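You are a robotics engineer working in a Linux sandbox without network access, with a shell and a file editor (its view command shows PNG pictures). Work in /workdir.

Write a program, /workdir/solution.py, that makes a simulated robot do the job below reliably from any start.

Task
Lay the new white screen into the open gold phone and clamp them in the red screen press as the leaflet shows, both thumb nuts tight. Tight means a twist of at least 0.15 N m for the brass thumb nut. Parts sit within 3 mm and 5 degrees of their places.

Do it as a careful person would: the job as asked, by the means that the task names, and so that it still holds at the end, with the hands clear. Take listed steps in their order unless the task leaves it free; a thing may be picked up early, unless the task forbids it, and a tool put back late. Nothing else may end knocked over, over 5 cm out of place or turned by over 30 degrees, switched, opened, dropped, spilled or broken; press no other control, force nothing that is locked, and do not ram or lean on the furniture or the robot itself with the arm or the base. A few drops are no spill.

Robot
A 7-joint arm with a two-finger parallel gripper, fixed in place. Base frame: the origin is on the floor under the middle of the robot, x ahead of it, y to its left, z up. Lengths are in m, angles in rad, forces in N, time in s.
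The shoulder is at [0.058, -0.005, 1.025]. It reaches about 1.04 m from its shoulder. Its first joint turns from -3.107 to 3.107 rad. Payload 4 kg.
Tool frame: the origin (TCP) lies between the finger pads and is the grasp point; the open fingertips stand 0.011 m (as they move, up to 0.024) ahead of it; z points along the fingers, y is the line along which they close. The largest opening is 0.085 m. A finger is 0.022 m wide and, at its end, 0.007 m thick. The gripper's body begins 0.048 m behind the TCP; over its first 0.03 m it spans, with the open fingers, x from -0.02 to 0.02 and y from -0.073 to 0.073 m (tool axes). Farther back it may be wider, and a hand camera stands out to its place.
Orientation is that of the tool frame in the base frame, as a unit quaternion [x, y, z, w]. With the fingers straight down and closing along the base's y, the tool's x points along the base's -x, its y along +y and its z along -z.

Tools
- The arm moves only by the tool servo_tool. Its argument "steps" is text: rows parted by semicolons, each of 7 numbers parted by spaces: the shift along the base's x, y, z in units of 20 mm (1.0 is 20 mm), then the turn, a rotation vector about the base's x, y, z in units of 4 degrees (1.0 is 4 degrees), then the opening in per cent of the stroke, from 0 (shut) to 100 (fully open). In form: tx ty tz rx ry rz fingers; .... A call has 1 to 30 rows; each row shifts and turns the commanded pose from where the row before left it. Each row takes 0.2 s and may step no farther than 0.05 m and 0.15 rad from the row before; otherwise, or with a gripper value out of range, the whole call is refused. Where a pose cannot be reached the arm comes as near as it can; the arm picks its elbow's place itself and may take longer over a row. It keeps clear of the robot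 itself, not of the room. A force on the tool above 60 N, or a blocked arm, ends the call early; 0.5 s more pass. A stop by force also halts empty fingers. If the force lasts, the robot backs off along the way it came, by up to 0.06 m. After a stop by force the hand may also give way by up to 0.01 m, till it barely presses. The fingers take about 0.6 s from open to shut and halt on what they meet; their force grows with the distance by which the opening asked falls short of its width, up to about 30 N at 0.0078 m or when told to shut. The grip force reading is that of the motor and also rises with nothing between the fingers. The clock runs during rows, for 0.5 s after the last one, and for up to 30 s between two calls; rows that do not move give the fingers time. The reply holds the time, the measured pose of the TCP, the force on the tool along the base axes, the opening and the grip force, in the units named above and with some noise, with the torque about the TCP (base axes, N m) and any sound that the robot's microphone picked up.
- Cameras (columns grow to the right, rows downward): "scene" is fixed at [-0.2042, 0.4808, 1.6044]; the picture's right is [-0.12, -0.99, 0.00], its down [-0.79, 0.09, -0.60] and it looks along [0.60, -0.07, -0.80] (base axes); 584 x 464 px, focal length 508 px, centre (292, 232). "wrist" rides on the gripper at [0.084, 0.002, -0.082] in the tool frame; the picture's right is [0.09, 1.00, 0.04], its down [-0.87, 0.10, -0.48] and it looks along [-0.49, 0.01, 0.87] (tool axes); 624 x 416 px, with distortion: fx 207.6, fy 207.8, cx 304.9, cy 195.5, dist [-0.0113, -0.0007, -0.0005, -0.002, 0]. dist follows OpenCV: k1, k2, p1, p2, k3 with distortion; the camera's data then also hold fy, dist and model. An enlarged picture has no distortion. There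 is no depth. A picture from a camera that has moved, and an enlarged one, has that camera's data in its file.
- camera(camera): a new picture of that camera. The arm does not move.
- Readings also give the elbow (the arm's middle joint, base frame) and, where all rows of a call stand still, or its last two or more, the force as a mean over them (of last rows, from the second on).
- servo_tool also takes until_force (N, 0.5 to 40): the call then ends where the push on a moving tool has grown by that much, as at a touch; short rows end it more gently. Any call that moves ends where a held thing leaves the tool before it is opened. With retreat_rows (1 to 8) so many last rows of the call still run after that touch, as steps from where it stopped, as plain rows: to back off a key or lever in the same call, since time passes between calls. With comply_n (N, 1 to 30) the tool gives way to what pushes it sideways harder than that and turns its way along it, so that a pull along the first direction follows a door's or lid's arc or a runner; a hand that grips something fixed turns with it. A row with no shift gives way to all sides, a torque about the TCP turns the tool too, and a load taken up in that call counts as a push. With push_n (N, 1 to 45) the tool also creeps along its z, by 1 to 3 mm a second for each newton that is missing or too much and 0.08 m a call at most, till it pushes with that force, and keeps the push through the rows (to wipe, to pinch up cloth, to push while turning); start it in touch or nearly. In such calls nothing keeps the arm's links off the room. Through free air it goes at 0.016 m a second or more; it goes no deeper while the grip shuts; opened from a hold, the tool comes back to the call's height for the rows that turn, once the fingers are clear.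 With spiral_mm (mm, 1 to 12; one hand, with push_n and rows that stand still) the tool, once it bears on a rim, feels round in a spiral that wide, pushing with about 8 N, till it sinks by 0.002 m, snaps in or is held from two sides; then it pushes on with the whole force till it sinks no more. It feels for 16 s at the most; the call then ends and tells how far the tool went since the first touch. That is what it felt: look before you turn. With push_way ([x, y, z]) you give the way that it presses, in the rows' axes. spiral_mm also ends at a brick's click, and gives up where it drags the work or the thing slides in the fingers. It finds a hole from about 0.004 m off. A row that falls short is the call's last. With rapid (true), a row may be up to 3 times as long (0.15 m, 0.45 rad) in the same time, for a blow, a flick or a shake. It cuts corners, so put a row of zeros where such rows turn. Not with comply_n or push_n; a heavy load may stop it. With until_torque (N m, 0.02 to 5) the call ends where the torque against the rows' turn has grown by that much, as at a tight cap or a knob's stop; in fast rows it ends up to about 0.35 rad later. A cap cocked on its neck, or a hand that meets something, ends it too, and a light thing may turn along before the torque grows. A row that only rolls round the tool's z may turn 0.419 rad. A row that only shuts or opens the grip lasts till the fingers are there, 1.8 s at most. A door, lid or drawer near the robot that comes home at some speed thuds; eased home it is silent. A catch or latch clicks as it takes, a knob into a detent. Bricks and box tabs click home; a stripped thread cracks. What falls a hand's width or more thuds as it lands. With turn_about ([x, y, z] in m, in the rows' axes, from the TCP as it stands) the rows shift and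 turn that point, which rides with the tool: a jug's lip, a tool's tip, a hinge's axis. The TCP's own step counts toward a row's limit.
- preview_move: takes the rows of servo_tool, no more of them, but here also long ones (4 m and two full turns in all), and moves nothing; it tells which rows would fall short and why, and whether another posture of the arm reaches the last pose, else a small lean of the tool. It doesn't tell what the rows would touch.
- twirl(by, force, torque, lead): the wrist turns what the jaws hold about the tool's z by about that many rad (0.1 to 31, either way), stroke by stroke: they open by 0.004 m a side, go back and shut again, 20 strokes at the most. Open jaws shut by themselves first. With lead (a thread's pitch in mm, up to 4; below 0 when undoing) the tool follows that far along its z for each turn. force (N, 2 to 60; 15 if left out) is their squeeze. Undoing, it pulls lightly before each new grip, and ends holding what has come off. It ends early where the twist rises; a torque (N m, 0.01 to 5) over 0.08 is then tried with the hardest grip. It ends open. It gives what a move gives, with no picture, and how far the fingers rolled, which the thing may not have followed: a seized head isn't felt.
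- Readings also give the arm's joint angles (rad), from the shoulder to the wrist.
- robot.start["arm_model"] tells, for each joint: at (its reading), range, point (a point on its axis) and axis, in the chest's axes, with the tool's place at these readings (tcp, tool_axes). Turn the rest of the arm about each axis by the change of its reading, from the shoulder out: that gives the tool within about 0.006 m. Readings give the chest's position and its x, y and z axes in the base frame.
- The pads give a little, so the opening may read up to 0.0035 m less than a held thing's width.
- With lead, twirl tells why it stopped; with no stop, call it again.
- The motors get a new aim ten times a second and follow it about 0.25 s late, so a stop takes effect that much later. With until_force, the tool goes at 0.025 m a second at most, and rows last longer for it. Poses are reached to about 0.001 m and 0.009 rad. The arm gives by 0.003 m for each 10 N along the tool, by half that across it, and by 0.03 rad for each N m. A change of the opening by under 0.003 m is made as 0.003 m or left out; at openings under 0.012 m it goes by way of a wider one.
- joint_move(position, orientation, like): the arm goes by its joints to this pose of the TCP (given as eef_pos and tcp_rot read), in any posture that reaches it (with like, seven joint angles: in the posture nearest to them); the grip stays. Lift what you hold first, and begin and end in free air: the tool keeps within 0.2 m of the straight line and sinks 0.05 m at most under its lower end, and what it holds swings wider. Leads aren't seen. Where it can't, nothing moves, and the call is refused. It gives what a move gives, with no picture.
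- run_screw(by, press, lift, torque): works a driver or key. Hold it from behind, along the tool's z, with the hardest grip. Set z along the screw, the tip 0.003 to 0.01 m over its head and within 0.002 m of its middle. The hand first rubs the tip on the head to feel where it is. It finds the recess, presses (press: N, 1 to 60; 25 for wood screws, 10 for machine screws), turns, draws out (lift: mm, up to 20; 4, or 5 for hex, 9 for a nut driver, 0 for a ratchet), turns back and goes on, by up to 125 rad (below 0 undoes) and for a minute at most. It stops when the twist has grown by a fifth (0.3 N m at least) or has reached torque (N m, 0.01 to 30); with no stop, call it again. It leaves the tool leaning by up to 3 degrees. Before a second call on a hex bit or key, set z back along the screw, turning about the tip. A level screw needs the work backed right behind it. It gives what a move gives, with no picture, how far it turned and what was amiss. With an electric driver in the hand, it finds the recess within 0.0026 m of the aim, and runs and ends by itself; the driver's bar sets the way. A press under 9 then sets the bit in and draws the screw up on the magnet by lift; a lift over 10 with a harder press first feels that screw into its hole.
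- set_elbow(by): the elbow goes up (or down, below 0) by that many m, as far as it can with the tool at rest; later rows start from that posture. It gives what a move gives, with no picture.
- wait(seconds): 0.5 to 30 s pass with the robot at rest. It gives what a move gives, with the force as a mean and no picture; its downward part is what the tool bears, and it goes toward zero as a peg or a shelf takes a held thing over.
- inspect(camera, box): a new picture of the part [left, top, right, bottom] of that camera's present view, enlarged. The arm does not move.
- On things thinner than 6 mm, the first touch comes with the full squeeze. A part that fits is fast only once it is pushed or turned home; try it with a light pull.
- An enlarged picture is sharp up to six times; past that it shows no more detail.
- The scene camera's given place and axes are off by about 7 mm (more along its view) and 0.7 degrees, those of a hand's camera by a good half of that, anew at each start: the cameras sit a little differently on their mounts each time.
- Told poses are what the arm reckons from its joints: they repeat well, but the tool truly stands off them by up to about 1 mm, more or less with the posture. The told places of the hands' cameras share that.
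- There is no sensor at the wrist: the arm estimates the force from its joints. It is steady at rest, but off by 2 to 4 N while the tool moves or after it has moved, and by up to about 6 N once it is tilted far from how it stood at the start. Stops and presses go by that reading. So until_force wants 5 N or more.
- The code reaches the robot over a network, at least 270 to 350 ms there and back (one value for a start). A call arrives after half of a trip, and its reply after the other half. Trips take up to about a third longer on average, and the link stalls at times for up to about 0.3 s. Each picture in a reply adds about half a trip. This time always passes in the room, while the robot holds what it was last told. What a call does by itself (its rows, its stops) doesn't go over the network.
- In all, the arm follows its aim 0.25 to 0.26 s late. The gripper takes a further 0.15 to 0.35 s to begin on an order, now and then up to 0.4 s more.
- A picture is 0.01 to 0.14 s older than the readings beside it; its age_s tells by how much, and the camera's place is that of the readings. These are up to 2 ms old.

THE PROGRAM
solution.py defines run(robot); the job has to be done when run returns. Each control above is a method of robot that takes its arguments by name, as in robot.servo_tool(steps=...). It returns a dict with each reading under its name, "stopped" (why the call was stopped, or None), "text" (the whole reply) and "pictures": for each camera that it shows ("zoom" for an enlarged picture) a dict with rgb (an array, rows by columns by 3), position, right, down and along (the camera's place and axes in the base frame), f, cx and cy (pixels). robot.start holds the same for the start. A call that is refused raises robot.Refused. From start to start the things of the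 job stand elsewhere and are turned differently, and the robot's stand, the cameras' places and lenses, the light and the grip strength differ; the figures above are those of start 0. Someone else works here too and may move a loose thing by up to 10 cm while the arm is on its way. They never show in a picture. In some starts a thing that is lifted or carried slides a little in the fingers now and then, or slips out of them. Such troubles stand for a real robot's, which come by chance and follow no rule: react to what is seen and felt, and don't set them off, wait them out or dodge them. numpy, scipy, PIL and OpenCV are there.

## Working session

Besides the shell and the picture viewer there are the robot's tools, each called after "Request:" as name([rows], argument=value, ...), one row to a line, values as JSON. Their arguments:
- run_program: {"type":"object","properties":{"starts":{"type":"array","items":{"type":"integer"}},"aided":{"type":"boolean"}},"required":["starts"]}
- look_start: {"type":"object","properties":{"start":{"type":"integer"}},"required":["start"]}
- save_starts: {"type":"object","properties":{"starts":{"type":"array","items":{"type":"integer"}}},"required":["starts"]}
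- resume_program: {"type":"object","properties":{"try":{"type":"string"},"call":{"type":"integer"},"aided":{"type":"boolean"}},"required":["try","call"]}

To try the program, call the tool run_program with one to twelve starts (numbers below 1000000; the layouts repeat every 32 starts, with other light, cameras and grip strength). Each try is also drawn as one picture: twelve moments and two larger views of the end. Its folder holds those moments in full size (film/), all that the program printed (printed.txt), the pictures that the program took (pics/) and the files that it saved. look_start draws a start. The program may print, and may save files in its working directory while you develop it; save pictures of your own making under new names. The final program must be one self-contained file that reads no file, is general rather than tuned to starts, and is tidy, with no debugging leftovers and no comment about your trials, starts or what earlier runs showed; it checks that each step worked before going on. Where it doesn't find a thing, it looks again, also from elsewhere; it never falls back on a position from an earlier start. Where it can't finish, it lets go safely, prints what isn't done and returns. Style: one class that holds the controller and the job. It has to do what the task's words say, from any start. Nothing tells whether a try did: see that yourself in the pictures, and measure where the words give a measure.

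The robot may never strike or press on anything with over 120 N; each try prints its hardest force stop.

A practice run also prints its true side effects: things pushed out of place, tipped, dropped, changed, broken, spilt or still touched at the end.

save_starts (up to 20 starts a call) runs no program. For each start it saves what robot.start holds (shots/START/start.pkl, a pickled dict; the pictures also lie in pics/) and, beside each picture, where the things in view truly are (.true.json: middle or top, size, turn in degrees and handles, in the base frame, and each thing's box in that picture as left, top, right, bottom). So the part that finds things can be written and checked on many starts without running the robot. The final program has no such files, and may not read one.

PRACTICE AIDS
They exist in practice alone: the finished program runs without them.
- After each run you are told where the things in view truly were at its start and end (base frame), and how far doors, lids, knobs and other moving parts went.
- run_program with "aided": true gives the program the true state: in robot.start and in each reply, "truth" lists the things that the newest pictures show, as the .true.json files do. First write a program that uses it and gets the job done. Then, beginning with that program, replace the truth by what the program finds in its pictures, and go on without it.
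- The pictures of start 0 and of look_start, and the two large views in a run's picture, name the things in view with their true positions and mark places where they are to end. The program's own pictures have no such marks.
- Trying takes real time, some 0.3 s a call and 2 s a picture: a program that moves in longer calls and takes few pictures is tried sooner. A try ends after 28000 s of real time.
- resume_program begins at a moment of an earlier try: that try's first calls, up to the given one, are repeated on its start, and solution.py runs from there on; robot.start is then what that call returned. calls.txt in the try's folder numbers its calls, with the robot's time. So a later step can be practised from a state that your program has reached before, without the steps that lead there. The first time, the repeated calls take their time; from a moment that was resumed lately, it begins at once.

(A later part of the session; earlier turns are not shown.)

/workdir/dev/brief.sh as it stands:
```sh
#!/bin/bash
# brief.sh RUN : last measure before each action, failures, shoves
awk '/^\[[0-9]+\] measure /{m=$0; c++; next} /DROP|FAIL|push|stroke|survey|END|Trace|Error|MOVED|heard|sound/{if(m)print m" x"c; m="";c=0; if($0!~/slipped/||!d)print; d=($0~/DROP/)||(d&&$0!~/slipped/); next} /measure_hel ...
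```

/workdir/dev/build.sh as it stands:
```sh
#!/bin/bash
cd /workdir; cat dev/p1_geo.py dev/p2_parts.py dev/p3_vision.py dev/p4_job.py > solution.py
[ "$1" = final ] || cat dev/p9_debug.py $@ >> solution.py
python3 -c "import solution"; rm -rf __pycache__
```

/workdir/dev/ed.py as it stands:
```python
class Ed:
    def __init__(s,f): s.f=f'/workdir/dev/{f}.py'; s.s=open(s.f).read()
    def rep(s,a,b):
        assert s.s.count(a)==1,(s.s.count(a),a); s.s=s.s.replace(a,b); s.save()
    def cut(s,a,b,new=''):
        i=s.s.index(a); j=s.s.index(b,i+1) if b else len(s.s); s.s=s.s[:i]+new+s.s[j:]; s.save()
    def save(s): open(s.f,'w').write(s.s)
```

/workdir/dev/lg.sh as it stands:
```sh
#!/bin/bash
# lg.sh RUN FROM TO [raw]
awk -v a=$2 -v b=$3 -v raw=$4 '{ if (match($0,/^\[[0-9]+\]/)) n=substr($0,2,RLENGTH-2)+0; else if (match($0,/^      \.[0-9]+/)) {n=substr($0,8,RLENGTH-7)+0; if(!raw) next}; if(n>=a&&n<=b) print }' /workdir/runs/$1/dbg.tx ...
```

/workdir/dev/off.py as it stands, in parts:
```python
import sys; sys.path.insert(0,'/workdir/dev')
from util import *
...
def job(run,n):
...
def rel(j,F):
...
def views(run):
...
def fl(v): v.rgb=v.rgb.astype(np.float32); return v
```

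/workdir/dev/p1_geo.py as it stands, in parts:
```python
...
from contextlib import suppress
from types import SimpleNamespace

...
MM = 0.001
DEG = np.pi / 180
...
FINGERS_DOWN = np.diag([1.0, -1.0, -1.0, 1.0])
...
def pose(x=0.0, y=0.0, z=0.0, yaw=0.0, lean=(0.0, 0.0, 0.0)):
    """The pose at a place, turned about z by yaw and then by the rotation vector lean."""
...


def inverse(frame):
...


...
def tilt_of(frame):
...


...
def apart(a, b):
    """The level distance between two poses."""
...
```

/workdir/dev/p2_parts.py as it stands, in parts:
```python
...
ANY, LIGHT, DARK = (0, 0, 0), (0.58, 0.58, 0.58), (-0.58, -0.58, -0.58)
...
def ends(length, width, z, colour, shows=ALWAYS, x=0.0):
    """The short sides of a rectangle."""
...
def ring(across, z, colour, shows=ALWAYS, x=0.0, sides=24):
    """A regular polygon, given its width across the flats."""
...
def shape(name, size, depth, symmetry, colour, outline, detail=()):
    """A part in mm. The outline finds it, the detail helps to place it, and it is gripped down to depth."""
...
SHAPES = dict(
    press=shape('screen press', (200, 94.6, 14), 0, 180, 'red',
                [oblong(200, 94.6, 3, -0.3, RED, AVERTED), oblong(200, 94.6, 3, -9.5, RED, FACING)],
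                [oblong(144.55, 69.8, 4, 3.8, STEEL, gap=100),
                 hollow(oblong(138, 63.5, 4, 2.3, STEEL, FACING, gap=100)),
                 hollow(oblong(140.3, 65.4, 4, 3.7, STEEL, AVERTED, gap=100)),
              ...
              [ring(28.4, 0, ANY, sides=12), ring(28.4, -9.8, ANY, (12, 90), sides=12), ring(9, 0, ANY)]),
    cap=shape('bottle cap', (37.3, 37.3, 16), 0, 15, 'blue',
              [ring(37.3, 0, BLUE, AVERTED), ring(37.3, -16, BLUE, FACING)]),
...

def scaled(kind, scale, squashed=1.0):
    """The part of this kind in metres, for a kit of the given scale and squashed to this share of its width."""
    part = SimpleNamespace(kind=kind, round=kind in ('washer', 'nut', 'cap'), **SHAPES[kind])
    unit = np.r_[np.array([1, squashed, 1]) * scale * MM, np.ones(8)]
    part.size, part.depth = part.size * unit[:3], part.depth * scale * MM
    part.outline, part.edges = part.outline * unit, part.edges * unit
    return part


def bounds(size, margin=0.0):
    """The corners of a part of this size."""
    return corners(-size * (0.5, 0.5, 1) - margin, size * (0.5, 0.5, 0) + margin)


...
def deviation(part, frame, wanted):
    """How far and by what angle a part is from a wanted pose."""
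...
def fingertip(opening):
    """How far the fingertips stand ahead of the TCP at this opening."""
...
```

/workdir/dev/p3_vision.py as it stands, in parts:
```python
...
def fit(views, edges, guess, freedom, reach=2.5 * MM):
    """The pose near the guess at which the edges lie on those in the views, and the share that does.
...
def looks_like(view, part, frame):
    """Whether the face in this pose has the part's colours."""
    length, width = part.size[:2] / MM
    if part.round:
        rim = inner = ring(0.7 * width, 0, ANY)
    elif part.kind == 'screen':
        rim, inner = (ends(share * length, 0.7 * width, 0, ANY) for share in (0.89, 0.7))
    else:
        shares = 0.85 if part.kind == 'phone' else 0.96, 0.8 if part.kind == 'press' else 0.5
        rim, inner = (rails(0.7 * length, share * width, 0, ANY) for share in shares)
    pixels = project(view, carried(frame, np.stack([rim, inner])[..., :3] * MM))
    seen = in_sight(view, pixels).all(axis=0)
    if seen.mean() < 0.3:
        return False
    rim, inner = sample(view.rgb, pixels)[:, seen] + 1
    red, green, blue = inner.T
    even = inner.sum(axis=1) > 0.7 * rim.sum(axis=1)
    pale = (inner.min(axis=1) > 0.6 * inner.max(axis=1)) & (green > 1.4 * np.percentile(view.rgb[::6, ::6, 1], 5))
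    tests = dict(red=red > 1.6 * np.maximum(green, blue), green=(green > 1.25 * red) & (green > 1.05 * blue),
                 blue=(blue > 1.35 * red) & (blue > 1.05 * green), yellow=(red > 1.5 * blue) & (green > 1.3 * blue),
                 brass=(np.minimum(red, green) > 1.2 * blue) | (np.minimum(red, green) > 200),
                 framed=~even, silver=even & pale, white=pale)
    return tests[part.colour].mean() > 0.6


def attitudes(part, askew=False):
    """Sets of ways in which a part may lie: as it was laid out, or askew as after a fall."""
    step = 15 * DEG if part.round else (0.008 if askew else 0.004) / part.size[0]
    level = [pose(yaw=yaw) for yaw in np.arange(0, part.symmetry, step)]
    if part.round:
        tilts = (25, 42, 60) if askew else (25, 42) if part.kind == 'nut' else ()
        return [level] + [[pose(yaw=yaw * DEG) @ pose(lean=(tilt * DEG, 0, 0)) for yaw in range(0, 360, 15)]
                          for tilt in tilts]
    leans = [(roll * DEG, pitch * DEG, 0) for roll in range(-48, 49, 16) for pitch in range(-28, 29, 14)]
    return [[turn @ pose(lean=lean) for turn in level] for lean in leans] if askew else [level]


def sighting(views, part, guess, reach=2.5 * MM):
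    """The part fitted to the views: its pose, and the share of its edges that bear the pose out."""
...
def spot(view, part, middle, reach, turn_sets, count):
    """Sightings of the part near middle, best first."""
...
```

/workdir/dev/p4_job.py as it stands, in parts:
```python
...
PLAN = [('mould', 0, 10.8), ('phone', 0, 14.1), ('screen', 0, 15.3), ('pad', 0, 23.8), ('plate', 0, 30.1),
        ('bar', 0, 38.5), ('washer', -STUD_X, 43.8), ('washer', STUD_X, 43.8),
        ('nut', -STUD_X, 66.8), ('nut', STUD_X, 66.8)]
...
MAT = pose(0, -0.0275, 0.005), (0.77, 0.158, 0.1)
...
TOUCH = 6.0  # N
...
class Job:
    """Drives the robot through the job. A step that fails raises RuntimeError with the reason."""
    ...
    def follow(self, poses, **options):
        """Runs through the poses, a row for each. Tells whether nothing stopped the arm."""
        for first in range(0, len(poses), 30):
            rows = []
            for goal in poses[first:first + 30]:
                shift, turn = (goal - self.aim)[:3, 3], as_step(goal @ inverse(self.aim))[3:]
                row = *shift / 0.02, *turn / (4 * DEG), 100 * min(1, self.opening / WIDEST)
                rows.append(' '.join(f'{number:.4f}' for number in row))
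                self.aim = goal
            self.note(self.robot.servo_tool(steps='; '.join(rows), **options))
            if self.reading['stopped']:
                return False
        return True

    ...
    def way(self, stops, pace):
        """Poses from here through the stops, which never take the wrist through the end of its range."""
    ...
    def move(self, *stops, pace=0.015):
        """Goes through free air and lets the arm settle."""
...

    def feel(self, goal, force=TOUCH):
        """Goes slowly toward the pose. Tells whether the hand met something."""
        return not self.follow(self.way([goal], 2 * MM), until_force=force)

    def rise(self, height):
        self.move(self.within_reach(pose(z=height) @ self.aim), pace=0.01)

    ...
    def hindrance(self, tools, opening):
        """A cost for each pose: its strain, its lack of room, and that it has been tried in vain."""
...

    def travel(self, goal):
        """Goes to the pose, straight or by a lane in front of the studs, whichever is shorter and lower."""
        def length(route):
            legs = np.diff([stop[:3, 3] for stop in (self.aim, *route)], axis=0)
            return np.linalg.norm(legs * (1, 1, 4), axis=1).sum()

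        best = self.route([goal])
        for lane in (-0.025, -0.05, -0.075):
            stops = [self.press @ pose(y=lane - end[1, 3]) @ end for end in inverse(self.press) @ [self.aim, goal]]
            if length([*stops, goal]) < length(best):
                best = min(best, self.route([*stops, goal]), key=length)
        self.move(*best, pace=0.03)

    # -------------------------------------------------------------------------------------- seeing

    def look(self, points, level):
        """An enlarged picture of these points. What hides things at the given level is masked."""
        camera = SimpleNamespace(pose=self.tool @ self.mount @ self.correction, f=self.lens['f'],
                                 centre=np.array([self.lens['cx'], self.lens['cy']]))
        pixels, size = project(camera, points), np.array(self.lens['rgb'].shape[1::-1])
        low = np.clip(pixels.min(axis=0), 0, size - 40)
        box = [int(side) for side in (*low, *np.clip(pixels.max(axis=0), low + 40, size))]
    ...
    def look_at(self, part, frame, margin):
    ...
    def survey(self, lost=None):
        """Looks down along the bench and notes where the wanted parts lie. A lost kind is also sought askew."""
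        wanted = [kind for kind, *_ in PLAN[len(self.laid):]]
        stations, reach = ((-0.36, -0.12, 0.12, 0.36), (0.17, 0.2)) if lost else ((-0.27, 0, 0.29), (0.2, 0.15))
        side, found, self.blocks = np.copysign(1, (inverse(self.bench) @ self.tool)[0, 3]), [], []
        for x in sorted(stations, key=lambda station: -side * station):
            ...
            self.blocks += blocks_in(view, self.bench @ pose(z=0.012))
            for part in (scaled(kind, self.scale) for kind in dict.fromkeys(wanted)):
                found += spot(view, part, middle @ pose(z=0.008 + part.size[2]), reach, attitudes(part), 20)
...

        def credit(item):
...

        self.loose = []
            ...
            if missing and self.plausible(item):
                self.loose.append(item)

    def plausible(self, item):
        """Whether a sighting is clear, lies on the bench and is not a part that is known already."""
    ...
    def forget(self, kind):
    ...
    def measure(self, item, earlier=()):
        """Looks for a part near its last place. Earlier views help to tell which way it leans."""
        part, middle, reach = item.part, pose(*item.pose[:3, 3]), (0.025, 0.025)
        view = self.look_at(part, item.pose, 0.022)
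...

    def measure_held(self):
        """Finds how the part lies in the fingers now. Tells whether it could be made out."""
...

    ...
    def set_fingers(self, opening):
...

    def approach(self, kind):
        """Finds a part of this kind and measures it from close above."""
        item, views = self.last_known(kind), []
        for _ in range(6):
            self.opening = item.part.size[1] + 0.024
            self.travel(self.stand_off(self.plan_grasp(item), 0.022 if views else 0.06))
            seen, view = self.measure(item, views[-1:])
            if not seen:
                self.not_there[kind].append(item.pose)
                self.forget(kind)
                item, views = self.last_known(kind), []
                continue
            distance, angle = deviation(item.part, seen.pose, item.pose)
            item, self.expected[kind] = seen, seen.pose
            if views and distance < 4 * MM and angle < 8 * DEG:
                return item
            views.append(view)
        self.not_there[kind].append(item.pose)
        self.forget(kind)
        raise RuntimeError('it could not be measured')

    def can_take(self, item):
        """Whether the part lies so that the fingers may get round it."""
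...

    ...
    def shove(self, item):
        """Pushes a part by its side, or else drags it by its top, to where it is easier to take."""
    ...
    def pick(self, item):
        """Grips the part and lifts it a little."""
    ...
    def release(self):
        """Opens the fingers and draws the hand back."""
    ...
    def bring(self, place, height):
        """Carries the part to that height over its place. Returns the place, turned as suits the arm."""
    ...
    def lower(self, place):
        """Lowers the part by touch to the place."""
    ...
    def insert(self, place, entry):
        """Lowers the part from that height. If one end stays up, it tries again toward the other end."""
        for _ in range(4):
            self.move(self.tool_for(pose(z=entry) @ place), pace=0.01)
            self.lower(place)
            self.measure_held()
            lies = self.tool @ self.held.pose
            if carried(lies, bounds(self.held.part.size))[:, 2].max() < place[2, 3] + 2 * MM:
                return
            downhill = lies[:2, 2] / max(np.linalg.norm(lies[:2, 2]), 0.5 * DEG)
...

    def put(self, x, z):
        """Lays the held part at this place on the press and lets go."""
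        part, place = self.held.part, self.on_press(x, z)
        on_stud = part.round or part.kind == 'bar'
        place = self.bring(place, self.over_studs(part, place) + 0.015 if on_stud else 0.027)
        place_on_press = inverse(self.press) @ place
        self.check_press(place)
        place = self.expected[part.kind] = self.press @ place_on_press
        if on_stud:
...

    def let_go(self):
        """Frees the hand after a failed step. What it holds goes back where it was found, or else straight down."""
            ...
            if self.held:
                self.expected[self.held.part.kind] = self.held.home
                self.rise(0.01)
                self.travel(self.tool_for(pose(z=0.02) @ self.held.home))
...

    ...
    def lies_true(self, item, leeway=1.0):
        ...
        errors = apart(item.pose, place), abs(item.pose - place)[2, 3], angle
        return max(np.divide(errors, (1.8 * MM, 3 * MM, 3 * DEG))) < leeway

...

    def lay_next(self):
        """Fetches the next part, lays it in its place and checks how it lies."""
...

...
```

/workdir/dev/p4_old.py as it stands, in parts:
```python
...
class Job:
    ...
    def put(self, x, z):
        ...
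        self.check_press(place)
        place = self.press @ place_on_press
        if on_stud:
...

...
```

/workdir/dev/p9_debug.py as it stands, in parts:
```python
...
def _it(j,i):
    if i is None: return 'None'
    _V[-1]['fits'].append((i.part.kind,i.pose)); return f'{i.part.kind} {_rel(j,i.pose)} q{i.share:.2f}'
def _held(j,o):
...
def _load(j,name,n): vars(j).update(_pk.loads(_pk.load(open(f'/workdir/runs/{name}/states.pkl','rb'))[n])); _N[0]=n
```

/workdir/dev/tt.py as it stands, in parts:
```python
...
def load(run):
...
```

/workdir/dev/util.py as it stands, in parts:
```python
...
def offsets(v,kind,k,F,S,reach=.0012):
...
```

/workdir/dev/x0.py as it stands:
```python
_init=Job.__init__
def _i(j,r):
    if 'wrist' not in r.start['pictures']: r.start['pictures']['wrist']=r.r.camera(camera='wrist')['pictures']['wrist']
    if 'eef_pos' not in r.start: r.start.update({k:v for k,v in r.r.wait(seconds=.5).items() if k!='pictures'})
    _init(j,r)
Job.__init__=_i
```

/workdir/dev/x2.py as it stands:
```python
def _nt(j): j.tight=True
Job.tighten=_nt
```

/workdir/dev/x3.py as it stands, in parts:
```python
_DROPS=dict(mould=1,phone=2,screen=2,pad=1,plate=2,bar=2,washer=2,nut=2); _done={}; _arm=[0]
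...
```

View /workdir/v/a.png

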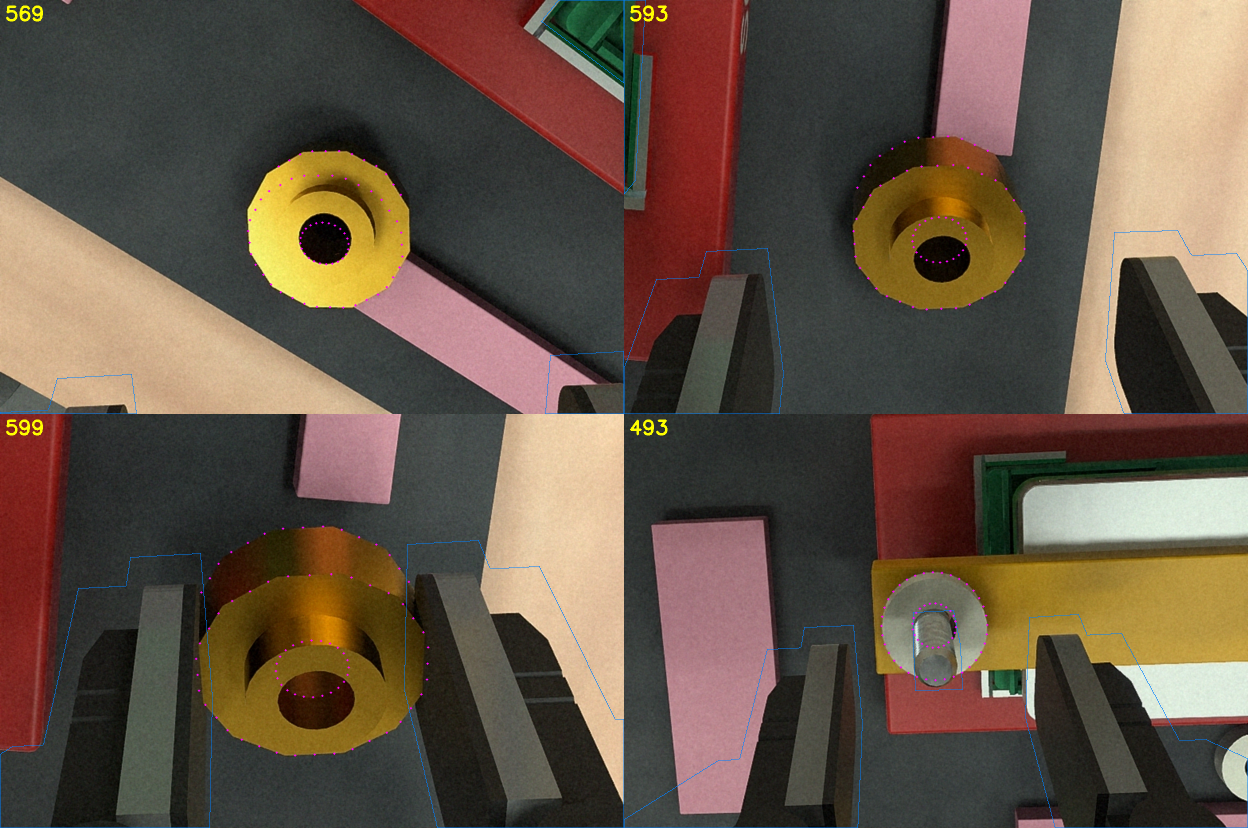

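```bash
cd /workdir; cat > /tmp/e.py <<'E'
import sys; sys.path.insert(0,'/workdir/dev')
from ed import Ed
p=Ed('p2_parts')
p.rep("    cap=shape(","""    upturned_nut=shape('thumb nut', (28.4, 28.4, 9.8), 7.5, 30, 'brass',
                       [ring(28.4, 0, ANY, (-55, 90), sides=12), ring(28.4, -9.8, ANY, (12, 90), sides=12),
                        ring(9, 4.9, ANY)], [ring(15.6, 4.9, ANY, (8, 90))]),
    cap=shape(""")
p.cut("def scaled(kind","    unit = np.r_",'''def scaled(key, scale, squashed=1.0):
    """The part of this shape in metres, for a kit of the given scale and squashed to this share of its width."""
    kind = key.split('_')[-1]
    part = SimpleNamespace(kind=kind, upturned=key != kind, round=kind in ('washer', 'nut', 'cap'), **SHAPES[key])
''')
p.rep("def bounds(size",'''def guises(kind, scale):
    """The shapes in which a part of this kind may be found."""
    return [scaled(key, scale) for key in SHAPES if key.endswith(kind)]


def bounds(size''')
v=Ed('p3_vision')
v.rep("        rim, inner = (ends(share * length, 0.7 * width, 0, ANY) for share in (0.89, 0.7))\n","        rim = ends(0.89 * length, 0.7 * width, 0, ANY)\n        inner = rim * abs(np.linspace(-0.8, 0.8, len(rim)))[:, None]\n")
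v.rep("| (np.minimum(red, green) > 200)","| (green > 0.85 * view.rgb[..., 1].max())")
v.rep("for pitch in range(-28, 29, 14)]","for pitch in range(-42, 43, 14)]")
e=Ed('p4_job')
e.cut("    def feel(self","    def rise(self",'''    def feel(self, goal):
        """Goes slowly toward the pose. Tells whether the hand met something that stopped it twice in one place."""
        stop = None
        for force in TOUCH + np.array([0, 0, 2, 4]):
            if self.follow(self.way([goal], 2 * MM), until_force=float(force)):
                return False
            if stop is not None and np.linalg.norm((self.tool - stop)[:3, 3]) < 1.2 * MM:
                break
            stop = self.tool
        return True

''')
e.cut("    def travel(self","    # -------------------------------------------------------------------------------------- seeing",'''    def travel(self, goal):
        """Goes to the pose, straight or by a lane in front of the studs, whichever is shorter and lower."""
        def cost(route):
            places = np.array([stop[:3, 3] for stop in (self.aim, *route)])
            legs = np.linalg.norm(np.diff(places, axis=0) * (1, 1, 4), axis=1)
            return legs @ (1 + 30 * bool(self.held) * ((places[1:, 2] + places[:-1, 2]) / 2 - places[:, 2].min()))

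        def in_lane(tool, lane, x=None):
            local = inverse(self.press) @ tool
            local[:2, 3] = local[0, 3] if x is None else x, lane
            return self.press @ local

        side, ways = np.sign((inverse(self.press) @ self.aim)[0, 3]), [[goal]]
        for lane in (-0.03, -0.055, -0.075):
            firsts = [in_lane(self.aim, lane)]
            if self.held and not self.held.part.round:
                firsts += [in_lane(goal, lane, side * x) for x in (0.14, 0.19)]
            ways += [[first, in_lane(goal, lane), goal] for first in firsts]
        self.move(*min(map(self.route, ways if apart(self.aim, goal) > 0.04 else ways[:1]), key=cost), pace=0.03)

''')
e.rep("            for part in (scaled(kind, self.scale) for kind in dict.fromkeys(wanted)):","            for part in (part for kind in dict.fromkeys(wanted) for part in guises(kind, self.scale)):")
e.rep("                self.loose.append(item)\n\n    def plausible","                self.loose.append(SimpleNamespace(part=item.part, pose=item.pose, share=credit(item)))\n\n    def plausible")
e.cut("        part, middle, reach = item.part, pose(*item.pose[:3, 3])","    def measure_held",'''        parts, middle, reach = guises(item.part.kind, self.scale), pose(*item.pose[:3, 3]), (0.025, 0.025)
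        view, found = self.look_at(item.part, item.pose, 0.022), []
        for part in parts:
            found += [sighting([view], part, item.pose), *spot(view, part, middle, reach, attitudes(part), 2)]
        if max(each.share for each in found) < 0.88:
            for part, height in product(parts, (-0.016, -0.008, 0, 0.008, 0.016)):
                found += spot(view, part, middle @ pose(z=height), reach, attitudes(part, True), 1)
        found = [each for each in found if self.plausible(each)]
        return max(found, default=None, key=lambda each: each.share - 0.05 * tilt_of(each.pose) + sum(
            fit([old], each.part.edges, each.pose, [0.002] * 6, 1.2 * MM)[1] for old in earlier)), view

''')
Ed('p1_geo').rep("from types import","from itertools import product\nfrom types import")
e.cut("            if not seen:\n                self.not_there","    def can_take",'''            if not seen:
                break
            distance, angle = deviation(item.part, seen.pose, item.pose)
            item, self.expected[kind] = seen, seen.pose
            if views and distance < 4 * MM and angle < 8 * DEG:
                return item
            views.append(view)
        self.not_there[kind].append(item.pose)
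        self.forget(kind)
        if not searches:
            raise RuntimeError('it could not be measured')
        return self.approach(kind, searches - 1)

''')
e.rep('''    def approach(self, kind):
        """Finds a part of this kind and measures it from close above."""''','''    def approach(self, kind, searches=2):
        """Finds a part of this kind and measures it from close above. If it is not there, it is sought anew."""''')
e.rep("        for _ in range(6):\n            self.opening = item","        for _ in range(5):\n            self.opening = item")
e.rep('''        on_stud = part.round or part.kind == 'bar'
''','''        on_stud, self.expected[part.kind] = part.round or part.kind == 'bar', place
''')
e.rep("        place = self.expected[part.kind] = self.press @ place_on_press","        place = self.press @ place_on_press")
e.rep("                self.expected[self.held.part.kind] = self.held.home\n","")
e.rep("        return max(np.divide(errors, (1.8 * MM, 3 * MM, 3 * DEG))) < leeway","        return max(np.divide(errors, (1.8 * MM, 3 * MM, 3 * DEG))) < leeway and not item.part.upturned")
e.rep('''            for _ in range(4):
                if self.can_take(item):
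                    break
                self.shove(item)
                item = self.approach(kind)
            self.pick(item)
''','''            self.pick(self.made_ready(item))
''')
e.rep("    def lay_next(self):",'''    def made_ready(self, item):
        """Frees a part or turns it over until it lies so that it can be taken."""
        for _ in range(5):
            if not self.can_take(item):
                self.shove(item)
            elif item.part.upturned:
                self.turn_over(item)
            else:
                break
            item = self.approach(item.part.kind)
        if item.part.upturned:
            raise RuntimeError('it lies upside down')
        return item

    def lay_next(self):''')
e.rep("    def let_go(self):",'''    def turn_over(self, nut):
        """Sets an upturned nut on a free spot of the mat and turns it there: onto its edge, and then upright."""
        _, width, height = nut.part.size
        lift = pose(z=0.02)

        def grip(at, z, lean):
            held_by_corner = pose(0.0075, 0, fingertip(width) - 0.0035) @ FINGERS_DOWN
            return at @ pose(z=z, lean=(0, lean * DEG, 0)) @ held_by_corner

        grid = product(np.arange(-0.28, 0.29, 0.04), (-0.055, 0), (0,), np.arange(12) * 30 * DEG)
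        spots = [self.bench @ MAT[0] @ pose(*numbers) for numbers in grid]
        costs = sum(self.hindrance([grip(at, z, lean) for at in spots], opening) for z, lean, opening in
                    ((height, -55, width + 0.02), (height / 2, 0, 0.01), (width / 2, 35, width + 0.02)))
        at = spots[np.argmin(costs + [5 * apart(each, nut.pose) for each in spots])]
        self.pick(nut)
        self.expected['nut'] = at @ pose(z=height)
        self.lower(self.bring(at @ pose(z=height), 0.02))
        self.release()
        for z in (height / 2, width / 2):
            self.move(lift @ grip(at, z, -55))
            self.feel(grip(at, z, -55))
            self.set_fingers(width + 1 * MM)
            self.set_fingers(width - 0.009)
            self.move(lift @ self.aim, lift @ grip(at, width / 2, 35))
            self.feel(grip(at, height, 35))
            self.release()

    def let_go(self):''')
d=Ed('p9_debug')
d.s=d.s.replace("'shove'","'shove','turn_over'"); d.s=d.s.replace("_V[-1]['fits'].append((i.part.kind,i.pose)); return f'{i.part.kind}","kd='upturned_'*i.part.upturned+i.part.kind; _V[-1]['fits'].append((kd,i.pose)); return f'{kd}"); d.save()
E
python3 /tmp/e.py; sed -i 's/\/DROP|FAIL|push|stroke|/\/DROP|FAIL|] push|stroke|turn_over|/' dev/brief.sh
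cat > /tmp/r.py <<'E'
exec(open('/workdir/dev/off.py').read())
V=views('036_start19'); S={}
for n in (569,591,593,599,610,694):
    v=fl(V[n]); F=V[593 if n<599 else n].fits[0][1]
    r=[sighting([v],p,F) for p in guises('nut',v.scale)]; print(n,[round(x.share,2) for x in r])
    if n<600: offsets(v,'upturned_nut',v.scale,r[1].pose,S)
print({str(k):np.round(x,2).tolist() for k,x in S.items()})
class Stop(Exception): pass
for run,n in (('036_start18',37),('036_start19',306),('036_start19',346),('036_start19',404),('036_start19',436),('036_start19',548)):
    j=job(run,n); t=time.time()
    def mv(*r,**k): print('  ',*[tuple(rel(j,p@j.held.pose)[[0,1,2,5]].tolist()) for p in r[::2]],round(time.time()-t,1)); raise Stop
    j.move=mv; print(run,n)
    try: j.put(*PLAN[len(j.laid)][1:])
    except Stop: pass
E
python3 /tmp/r.py
```

```text
569 [np.float64(0.77), np.float64(0.91)]
591 [np.float64(0.8), np.float64(0.91)]
593 [np.float64(0.82), np.float64(0.88)]
599 [np.float64(0.87), np.float64(0.86)]
610 [np.float64(1.0), np.float64(0.77)]
694 [np.float64(1.0), np.float64(0.77)]
{'ring c0.0 x0 s-55,90 y': [-0.02, 0.02, 0.01, 0.01], 'ring c0.0 x0 s-90,90 y': [-0.01, 0.02, 0.01, 0.05], 'ring c0.0 x0 s8,90 x-': [0.6, 0.48, 0.49], 'ring c0.0 x0 s-55,90 x+': [0.01, 0.0, -0.01], 'ring c0.0 x0 s-90,90 x-': [-0.02, -0.0, -0.01, 0.02], 'ring c0.0 x0 s-55,90 x-': [0.02, 0.0, 0.02, 0.03], 'ring c0.0 x0 s-90,90 x+': [0.02, 0.02, 0.03, 0.06], 'ring c0.0 x0 s12,90 y': [-0.06, -0.07, -0.07], 'ring c0.0 x0 s8,90 y': [0.52, 0.48, 0.45], 'ring c0.0 x0 s12,90 x-': [-0.03]}
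036_start18 37
   (-153, -29, 22, 90) (-149, -44, 22, 60) (-144, -59, 22, 30) (-140, -75, 22, 0) (-103, -75, 22, 0) (-65, -75, 22, 0) (-28, -75, 22, 0) (0, -66, 26, 0) (0, -28, 22, 0) (0, 0, 22, 0) 1.2
036_start19 306
   (137, -57, 22, 90) (143, -61, 22, 60) (148, -67, 22, 30) (150, -75, 22, 0) (110, -75, 22, 0) (70, -75, 22, 0) (30, -75, 22, 0) (0, -65, 38, 0) (0, -28, 34, 0) (0, 0, 34, 0) 1.8
036_start19 346
   (-238, -32, 21, 85) (-206, -46, 21, 57) (-173, -61, 21, 28) (-140, -75, 21, 0) (-103, -75, 21, 0) (-65, -75, 33, 0) (-28, -75, 33, 0) (0, -65, 46, 0) (0, -28, 46, 0) (0, 0, 47, 0) 2.2
036_start19 404
   (5, -91, 19, 178) (5, -55, 42, 178) (3, -55, 42, 179) (0, -55, 50, 180) (0, -18, 83, 180) (0, 0, 89, 180) 1.8
036_start19 436
   (343, 13, 57, 39) (343, -26, 16, 39) (343, -65, 16, 39) (313, -75, 16, 43) (274, -75, 16, 49) (235, -75, 16, 55) (196, -75, 16, 61) (157, -75, 16, 67) (118, -75, 16, 73) (79, -75, 16, 79) (39, -75, 16, 85) (0, -75, 16, 91) (-39, -75, 16, 97) (-78, -75, 16, 103) (-88, -47, 50, 105) (-88, -9, 83, 105) (-88, 0, 85, 105) 1.5
036_start19 548
   (258, 81, 25, 45) (258, 42, 25, 45) (258, 3, 25, 45) (258, -36, 25, 45) (258, -76, 25, 45) (219, -75, 29, 46) (181, -75, 25, 48) (143, -75, 25, 50) (104, -75, 25, 51) (66, -75, 25, 53) (27, -75, 25, 55) (-11, -75, 25, 57) (-49, -75, 25, 58) (-88, -75, 29, 60) (-88, -38, 89, 60) (-88, 0, 93, 60) 2.0
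```

```bash
cd /workdir; sed -i 's/ring(15.6, 4.9/ring(16.6, 4.9/' dev/p2_parts.py; grep "lay_next nut" runs/036_start19/dbg.txt | head -4
cat > dev/x1.py <<'E'
TRIES=30; _DROPS['nut']=7
_run0=Job.run
def _x(j):
    _load(j,'036_start19',583)
    for i in j.loose+j.laid: i.part.upturned=False
    j.not_there['nut']=[]; j.forget('nut'); j.expected['nut']=j.press@pose(-.076,-.084,0); _run0(j)
Job.run=_x
E
dev/build.sh dev/x0.py dev/x2.py dev/x3.py dev/x1.py
```

```text
[530] -- lay_next nut
[551] -- lay_next nut
[583] -- lay_next nut
[602] -- lay_next nut
```

Request:
resume_program(try="036_start19", call=583, aided=true)

```text
start 19: the program ran to its end; ended at 2416 s after 386 calls; force stops 0; side effects: none; picture: runs/037_start19/film.png
truly, at the start (base frame, m): green silicone mould middle [0.309, 0.433, 0.769], turned 51.0 degrees; open gold phone middle [0.619, 0.203, 0.768], turned 50.0 degrees; new white screen middle [0.177, 0.534, 0.766], turned -142.0 degrees; blue foam pad middle [0.547, 0.236, 0.768], turned -131.0 degrees; silver pressure plate middle [0.242, 0.485, 0.767], turned -133.0 degrees; yellow cross bar middle [0.397, 0.283, 0.768], turned 139.0 degrees; white washer middle [0.691, 0.182, 0.767], turned -56.0 degrees; white washer middle [0.722, 0.156, 0.767], turned 132.0 degrees; brass thumb nut middle [0.547, 0.109, 0.76], turned 32.0 degrees; brass thumb nut middle [0.7, 0.264, 0.76], turned -159.0 degrees; long black board middle [0.429, 0.338, 0.758], turned -39.0 degrees; red screen press middle [0.448, 0.361, 0.797], turned -39.0 degrees; leaflet middle [0.52, 0.508, 0.885], turned -39.0 degrees; water bottle cap middle [0.848, 0.188, 0.919], turned 13.0 degrees
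truly, at the end (base frame, m): green silicone mould middle [0.448, 0.362, 0.778], turned -38.0 degrees; open gold phone middle [0.447, 0.362, 0.783], turned -38.0 degrees; blue foam pad middle [0.447, 0.361, 0.792], turned 142.0 degrees; silver pressure plate middle [0.448, 0.361, 0.799], turned 141.0 degrees; yellow cross bar middle [0.449, 0.361, 0.806], turned 142.0 degrees; white washer middle [0.379, 0.415, 0.813], turned -57.0 degrees; white washer middle [0.517, 0.306, 0.813], turned 91.0 degrees; brass thumb nut middle [0.517, 0.306, 0.831], turned -113.0 degrees; brass thumb nut middle [0.379, 0.416, 0.831], turned 66.0 degrees; red screen press middle [0.448, 0.361, 0.797], turned -38.0 degrees; leaflet middle [0.52, 0.508, 0.885], turned -39.0 degrees; long black board middle [0.429, 0.338, 0.758], turned -39.0 degrees; screen cloth middle [0.781, 0.343, 0.753], its own corners [[0.675, 0.329, 0.753], [0.792, 0.24, 0.753], [0.884, 0.355, 0.753], [0.766, 0.444, 0.753]], 100% lying open; water bottle cap middle [0.848, 0.188, 0.919], turned 13.0 degrees; water bottle middle [0.848, 0.188, 0.838], turned 13.0 degrees; UV curing lamp middle [0.768, 0.612, 0.802], turned -30.0 degrees
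truly, parts that move: ultrasonic bath start key slides from 0 (shut) to 1 (open) mm: -0 at the start, -0 to -0 on the way, -0 at the end; warming plate switch turns from -14 (shut) to 14 (open) degrees: -14 at the start, -14 to -14 on the way, -14 at the end; warming plate dial turns from 0 (shut) to 180 (open) degrees: 53.3 at the start, 53.3 to 53.3 on the way, 53.3 at the end
Trouble in laying the left thumb nut: it slipped from the fingers.
Trouble in laying the left thumb nut: it slipped from the fingers.
Trouble in laying the left thumb nut: it slipped from the fingers.
Trouble in laying the left thumb nut: it slipped from the fingers.
Trouble in laying the left thumb nut: it slipped from the fingers.
Trouble in laying the left thumb nut: it slipped from the fingers.
Trouble in laying the left thumb nut: it slipped from the fingers.
Trouble in laying the left thumb nut: it slipped from the fingers.
Trouble in laying the right thumb nut: it slipped from the fingers.
Trouble in laying the right thumb nut: it slipped from the fingers.
Trouble in laying the right thumb nut: it slipped from the fingers.
Trouble in laying the right thumb nut: it slipped from the fingers.
Trouble in laying the right thumb nut: the fingers do not get round it.
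Trouble in laying the right thumb nut: it slipped from the fingers.
Trouble in laying the right thumb nut: it slipped from the fingers.
Trouble in laying the right thumb nut: it slipped from the fingers.
Trouble in laying the right thumb nut: the fingers do not get round it.
Done: all parts are in the press and both nuts are tight.
```

```bash
cd /workdir; dev/brief.sh 037_start19 | cut -c1-900
```

```text
[587] upturned_nut [-76 -84 -0 0 -14 9] q1.00 x2 [587] -- turn_over 
[593] DROP nut [-189 -82 20 0 -1 55] [600] upturned_nut [-186 -83 -0 2 -13 -85] q1.00 x2 [600] -- turn_over 
[606] DROP nut [-200 -82 20 -0 -0 -90] [613] upturned_nut [-199 -81 -3 -0 0 138] q1.00 x2 [613] -- turn_over 
[619] DROP nut [-199 -82 19 0 0 110] [626] upturned_nut [-200 -80 -3 0 0 157] q1.00 x2 [626] -- turn_over  [631] FAIL move it slipped from the fingers [637] upturned_nut [-200 -81 -3 0 0 157] q1.00 x2 [637] -- turn_over 
[643] DROP nut [-200 -82 15 -0 0 180] [650] upturned_nut [-198 -82 -3 0 0 151] q1.00 x2 [650] -- turn_over 
[656] DROP nut [-200 -82 15 0 -0 120] [663] upturned_nut [-199 -82 -3 0 0 160] q1.00 x2 [663] -- turn_over 
[669] DROP nut [-200 -82 15 -0 0 150] [676] upturned_nut [-198 -82 -3 -0 0 50] q0.99 x2 [676] -- turn_over 
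[682] DROP nut [-199 -82 19 0 0 42] [689] upturned_nut [-199 -82 -3 -0 0 163] q1.00 x2 [689] -- turn_over  [724] nut [-200 -81 1 -0 -0 52] q1.00 x2 [741] nut [-88 -0 66 -0 -0 -0] q1.00 x1 [747] S  [751] nut [238 -135 -5 -0 0 56] q1.00 x2
[757] DROP nut [196 -98 24 -0 0 57] [766] S  [770] nut [196 -98 0 -0 0 40] q1.00 x2
[776] DROP nut [87 -47 73 -0 0 60] [781] None x1 [787] S  [791] nut [88 -43 15 -0 -0 60] q1.00 x2
[797] DROP nut [87 -22 91 -0 -0 60] [802] None x1 [808] S  [812] upturned_nut [87 -61 3 38 0 18] q0.95 x2 [812] -- turn_over 
[818] DROP nut [280 -82 15 -0 0 0] [825] upturned_nut [280 -83 -4 0 0 119] q1.00 x2 [825] -- turn_over  [827] FAIL pick the fingers do not get round it [833] upturned_nut [279 -82 -4 0 0 119] q1.00 x2 [833] -- turn_over 
[839] DROP nut [279 -82 19 0 0 111] [846] upturned_nut [278 -83 -4 0 -0 132] q1.00 x2 [846] -- turn_over 
[852] DROP nut [280 -82 15 0 -0 150] [859] upturned_nut [280 -82 -4 0 -0 17] q1.00 x2 [859] -- turn_over 
[865] DROP nut [279 -82 20 0 -0 23] [872] upturned_nut [280 -82 -4 0 -0 51] q1.00 x2 [872] -- turn_over  [905] upturned_nut [280 -83 -3 0 0 119] q1.00 x2 [905] -- turn_over  [907] FAIL pick the fingers do not get round it [913] upturned_nut [279 -83 -3 0 0 119] q1.00 x2 [913] -- turn_over  [947] nut [280 -83 0 -0 0 53] q1.00 x2 [965] nut [87 0 65 -0 0 30] q1.00 x1 [968] END 2414 cpu 132
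```

```bash
cd /workdir; dev/lg.sh 037_start19 826 827 raw; dev/lg.sh 037_start19 880 907 raw | cut -c1-150;  python3 - <<'E'
import pickle
T=pickle.load(open('runs/037_start19/truth.pkl','rb'))
for a,b in ((700,721),(883,902),(925,944)):
  print([(n,t['tilt'],t['foot_top_z'][0]) for n,_,ts in T if a<=n<=b for t in ts if 'nut' in t['name'] and t['centre'][2]<.82 and (a>800 or t['centre'][0]<.4)])
E
```

```text
 .826 t2092.9 p[615. 122.2 841.3] F[1.8, -0.2, 1.7] w36.0 g0.1
 .827 {'until_force': 6.0} t2100.3 p[602.6 126.3 800.3] F[-0.1, 0.0, 1.7] w36.0 g0.1
[827] FAIL pick the fingers do not get round it
[880] measure_held nut [ 0.4 0. 7.7 0. -0.2 29.3] q1.00 w28.7/28.9
 .881 t2214.8 p[614.3 121.9 804.5] F[-1.5, -0.5, 1.8] w28.7 g34.6
 .882 {'until_force': 6.0} t2218.6 p[614.2 122.1 784. ] F[0.7, -0.3, 2.2] w28.7 g34.2
 .883 {'until_force': 6.0} t2219.9 p[614.2 122. 783.9] F[-0.9, -0.8, 7.1] w28.7 g34.1
[883] feel [280.1 -82.8 -4.4 -0.1 0.1 60. ] False [-0.9, -0.8, 7.1]
 .884 t2222.0 p[614.1 122. 784. ] F[1.0, -0.4, 1.9] w40.9 g0.2
 .885 t2224.2 p[614.3 122.1 805.9] F[-0.1, -0.1, -0.4] w40.9 g0.2
 .886 t2226.7 p[607.8 126.9 802.7] F[1.5, 0.0, 1.9] w40.9 g0.0
 .887 {'until_force': 6.0} t2229.9 p[606.4 124.6 798.4] F[0.0, 0.1, 2.6] w40.9 g0.1
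 .888 t2231.6 p[606.4 124.6 798.3] F[0.0, 0.1, 2.6] w30.1 g0.2
 .889 t2233.2 p[606.4 124.6 798.3] F[0.1, 0.2, 2.8] w19.9 g0.0
 .890 t2235.7 p[614.4 120.9 813.2] F[0.1, -0.7, 0.7] w19.9 g0.1
 .891 {'until_force': 6.0} t2239.8 p[609.5 122.9 799.1] F[0.4, 0.2, 1.8] w19.9 g0.0
 .892 t2241.4 p[609.5 122.8 799.5] F[0.4, 0.2, 1.8] w31.8 g0.0
 .893 t2243.7 p[611.1 120.9 824.7] F[0.7, 0.7, 1.9] w31.8 g0.1
 .894 t2245.2 p[609.4 123.9 820.7] F[0.5, -0.4, 0.8] w31.8 g0.0
 .895 {'until_force': 6.0} t2249.2 p[600.4 133.7 804.3] F[0.9, -1.4, 2.5] w31.8 g0.0
 .896 t2250.5 p[600.5 133.4 804.1] F[0.8, -1.6, 2.7] w28.7 g0.1
 .897 t2252.1 p[600.5 133.4 804.2] F[0.8, -1.6, 2.7] w19.9 g0.2
 .898 t2254.0 p[606.4 129.2 819.7] F[0.1, 0.4, 2.7] w19.9 g0.0
 .899 {'until_force': 6.0} t2255.7 p[607. 129.9 815.5] F[1.4, 0.0, 1.5] w19.9 g0.0
 .900 t2257.3 p[606.9 129.9 815.5] F[1.4, 0.0, 1.5] w31.8 g0.1
 .901 t2259.6 p[602.8 132. 839.9] F[0.9, -0.4, -0.1] w31.8 g0.0
 .902 t2261.8 p[602.8 132. 839.9] F[0.8, -0.4, -0.2] w52.8 g0.1
[903] measure upturned_nut [280. -83.2 -4. 0.1 0. -0.3] q1.00
 .904 t2264.6 p[602.8 132. 839.9] F[0.9, -0.4, -0.2] w52.8 g0.0
[905] measure upturned_nut [280. -83.2 -3.9 0.1 0. 119.8] q1.00
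[905] -- turn_over 
 .906 t2270.3 p[602.6 131.2 838.3] F[1.0, 0.0, 1.2] w36.0 g0.1
 .907 {'until_force': 6.0} t2277.2 p[596.7 139.3 803.7] F[0.3, -0.6, 2.1] w36.0 g0.1
[907] FAIL pick the fingers do not get round it
[(700, 180, 0.758), (701, 180, 0.757), (702, 180, 0.758), (703, 180, 0.758), (704, 180, 0.758), (705, 180, 0.758), (706, 180, 0.758), (707, 91, 0.774), (708, 90, 0.752), (709, 91, 0.752), (710, 90, 0.752), (711, 90, 0.752), (712, 90, 0.752), (713, 90, 0.752), (714, 90, 0.752), (715, 90, 0.752), (716, 0, 0.782), (717, 0, 0.76), (718, 0, 0.76), (719, 0, 0.758), (720, 0, 0.758), (721, 0, 0.758)]
[(883, 180, 0.758), (884, 180, 0.758), (885, 180, 0.758), (886, 180, 0.758), (887, 180, 0.758), (888, 180, 0.758), (889, 180, 0.758), (890, 180, 0.758), (891, 180, 0.758), (892, 180, 0.758), (893, 180, 0.758), (894, 180, 0.758), (895, 180, 0.758), (896, 180, 0.758), (897, 180, 0.758), (898, 180, 0.758), (899, 180, 0.758), (900, 180, 0.758), (901, 180, 0.758), (902, 180, 0.758)]
[(925, 180, 0.758), (926, 180, 0.758), (927, 180, 0.758), (928, 180, 0.758), (929, 180, 0.758), (930, 90, 0.776), (931, 90, 0.755), (932, 90, 0.755), (933, 90, 0.752), (934, 90, 0.752), (935, 90, 0.752), (936, 90, 0.752), (937, 90, 0.753), (938, 90, 0.752), (939, 2, 0.782), (940, 1, 0.76), (941, 1, 0.76), (942, 0, 0.758), (943, 0, 0.758), (944, 0, 0.758)]
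```

```bash
cd /workdir; grep -h "^      \.\(82[4-8]\|88[5-7]\|89[0145]\|90[4-7]\) " runs/037_start19/dbg.txt | sed 's/ F\[.*j7//; s/servo_tool//'; python3 - <<'E'
import pickle,numpy as np
s=pickle.load(open('shots/19/start.pkl','rb')); print(s['arm_model']); print(s['text'])
E
```

```text
      .824   t2087.3 p[615.  122.2 841.3] [0.791, 1.475, 1.873, 1.354, 1.604, -1.887, -3.063]
      .826   t2092.9 p[615.  122.2 841.3] [0.791, 1.475, 1.873, 1.354, 1.604, -1.887, -3.063]
      .827  {'until_force': 6.0} t2100.3 p[602.6 126.3 800.3] [0.843, 1.47, 1.737, 1.445, 1.646, -1.747, -3.061]
      .828   t2101.9 p[602.6 126.5 800.5] [0.843, 1.47, 1.737, 1.445, 1.646, -1.747, -3.061]
      .885   t2224.2 p[614.3 122.1 805.9] [0.812, 1.447, 1.716, 1.384, 1.672, -1.738, -2.691]
      .886   t2226.7 p[607.8 126.9 802.7] [1.229, 1.653, 1.827, 1.785, 1.616, -1.258, -3.06]
      .887  {'until_force': 6.0} t2229.9 p[606.4 124.6 798.4] [1.276, 1.655, 1.775, 1.845, 1.588, -1.145, -3.06]
      .890   t2235.7 p[614.4 120.9 813.2] [0.902, 1.541, 1.874, 1.524, 1.574, -1.73, -3.06]
      .891  {'until_force': 6.0} t2239.8 p[609.5 122.9 799.1] [0.723, 1.536, 1.826, 1.325, 1.513, -1.948, -3.063]
      .894   t2245.2 p[609.4 123.9 820.7] [0.909, 1.478, 1.812, 1.515, 1.642, -1.693, -3.063]
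      .895  {'until_force': 6.0} t2249.2 p[600.4 133.7 804.3] [1.194, 1.564, 1.782, 1.792, 1.611, -1.3, -3.061]
      .904   t2264.6 p[602.8 132.  839.9] [0.951, 1.461, 1.852, 1.553, 1.653, -1.696, -3.063]
      .906   t2270.3 p[602.6 131.2 838.3] [0.944, 1.487, 1.881, 1.555, 1.628, -1.726, -3.061]
      .907  {'until_force': 6.0} t2277.2 p[596.7 139.3 803.7] [0.92, 1.475, 1.758, 1.515, 1.646, -1.696, -3.056]
{'at': [0.02286, 0.31451, -0.65328, 1.57411, 0.1953, 1.31877, 2.44206], 'range': [[-3.05433, 3.05433], [-2.19911, 2.19911], [-3.05433, 3.05433], [0.03491, 2.53073], [-3.05433, 3.05433], [-2.04204, 2.04204], [-3.05433, 3.05433]], 'point': [[0.06, 0.0, -0.1284], [0.0601, -0.0054, 0.0], [0.1253, -0.0103, 0.2001], [0.1866, -0.0038, 0.4013], [0.337, 0.1314, 0.3507], [0.4153, 0.1977, 0.3243], [0.4153, 0.198, 0.1569]], 'axis': [[0.0, 0.0, 1.0], [-0.0228, 0.9997, 0.0], [-0.3092, -0.0071, -0.951], [-0.596, 0.7807, 0.188], [-0.74, -0.6249, 0.2487], [-0.6452, 0.7641, 0.0001], [-0.0004, -0.0005, 1.0]], 'slides': [False, False, False, False, False, False, False], 'tcp': [0.4153, 0.198, 0.0148], 'tool_axes': [[-1.0, -0.0017, -0.0004], [-0.0017, 1.0, 0.0005], [0.0004, 0.0005, -1.0]]}
clock: 0.0
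eef_pos: [0.4154, 0.1978, 1.0397]
tcp_rot: [-0.001, 1.0, 0.0, 0.0]
wrist_force: [0.0, 0.0, 0.0]
moment: [0.0, 0.0, 0.0]
width: 0.0851
grip_force: 0.1
joint angles: [0.023, 0.314, -0.653, 1.574, 0.195, 1.319, 2.442]
elbow: [0.1872, -0.0039, 1.4261]
chest position: [-0.0, 0.0001, 1.0248]
chest axes: [[1.0, -0.0002, 0.0], [0.0002, 1.0, 0.0], [0.0, 0.0, 1.0]]
```

```bash
cd /workdir; cat > dev/jt.py <<'E'
import re,glob,sys,numpy as np
np.set_printoptions(precision=1,linewidth=200,suppress=True)
for f in sorted(glob.glob(f'runs/{sys.argv[1]}/dbg.txt')):
    J=np.array([eval(l.split(' j7 ')[1]) for l in open(f) if ' j7 [' in l])
    print(f[5:-8],'j3',J[::max(1,len(J)//16),2],'max|j|',abs(J).max(0))
E
python3 dev/jt.py '03[3-7]*'
```

```text
033_start14 j3 [ 0.4  0.4 -0.2 -0.2  0.5  0.2 -0.3 -0.3  0.2 -0.2 -0.2  0.3 -0.   0.   0.1 -0.1 -0. ] max|j| [1.1 1.2 0.8 1.8 0.7 1.4 1.6]
033_start4 j3 [-0.5 -0.1 -0.7 -0.3 -0.3 -0.7 -1.  -0.7 -0.3 -0.3 -0.3 -0.2 -0.5 -0.4 -0.4 -0.7 -0.4 -0.4] max|j| [0.9 1.3 1.1 2.  0.9 1.8 1.6]
034_start14 j3 [0.2 0.2 0.2 0.1 0.1 0.1 0.1 0.1 0.1 0.1 0.1 0.1 0.1 0.1 0.1 0.1] max|j| [0.2 1.  0.2 1.1 0.1 1.3 0.4]
035_start15 j3 [0.1 0.1 0.1 0.1 0.1 0.1 0.1 0.1 0.1 0.1 0.1 0.1 0.1 0.1 0.1 0.1 0.1] max|j| [0.5 0.9 0.2 1.4 0.1 1.1 0.4]
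036_start18 j3 [ 0.4  0.3  0.1  0.1 -0.2 -0.2 -0.2 -0.5 -0.5 -0.5 -0.5 -0.5 -0.5 -0.5 -0.1 -0.1 -0.1] max|j| [1.7 1.  0.8 1.9 0.9 1.4 1.6]
036_start19 j3 [-0.2 -0.2  0.1  0.3 -0.9 -0.9 -0.9 -0.7 -0.9 -1.1 -0.8 -0.3 -0.4 -0.2 -0.1 -0.2 -0.2] max|j| [1.6 1.4 1.5 2.3 1.5 2.1 2.4]
037_start19 j3 [-1.1 -1.2 -1.1 -1.2 -1.2 -1.   1.   1.   1.5  1.7  1.9  1.7  1.8  1.8  1.6  0.8  1.7] max|j| [1.9 1.7 2.4 2.4 2.8 2.  3.1]
```

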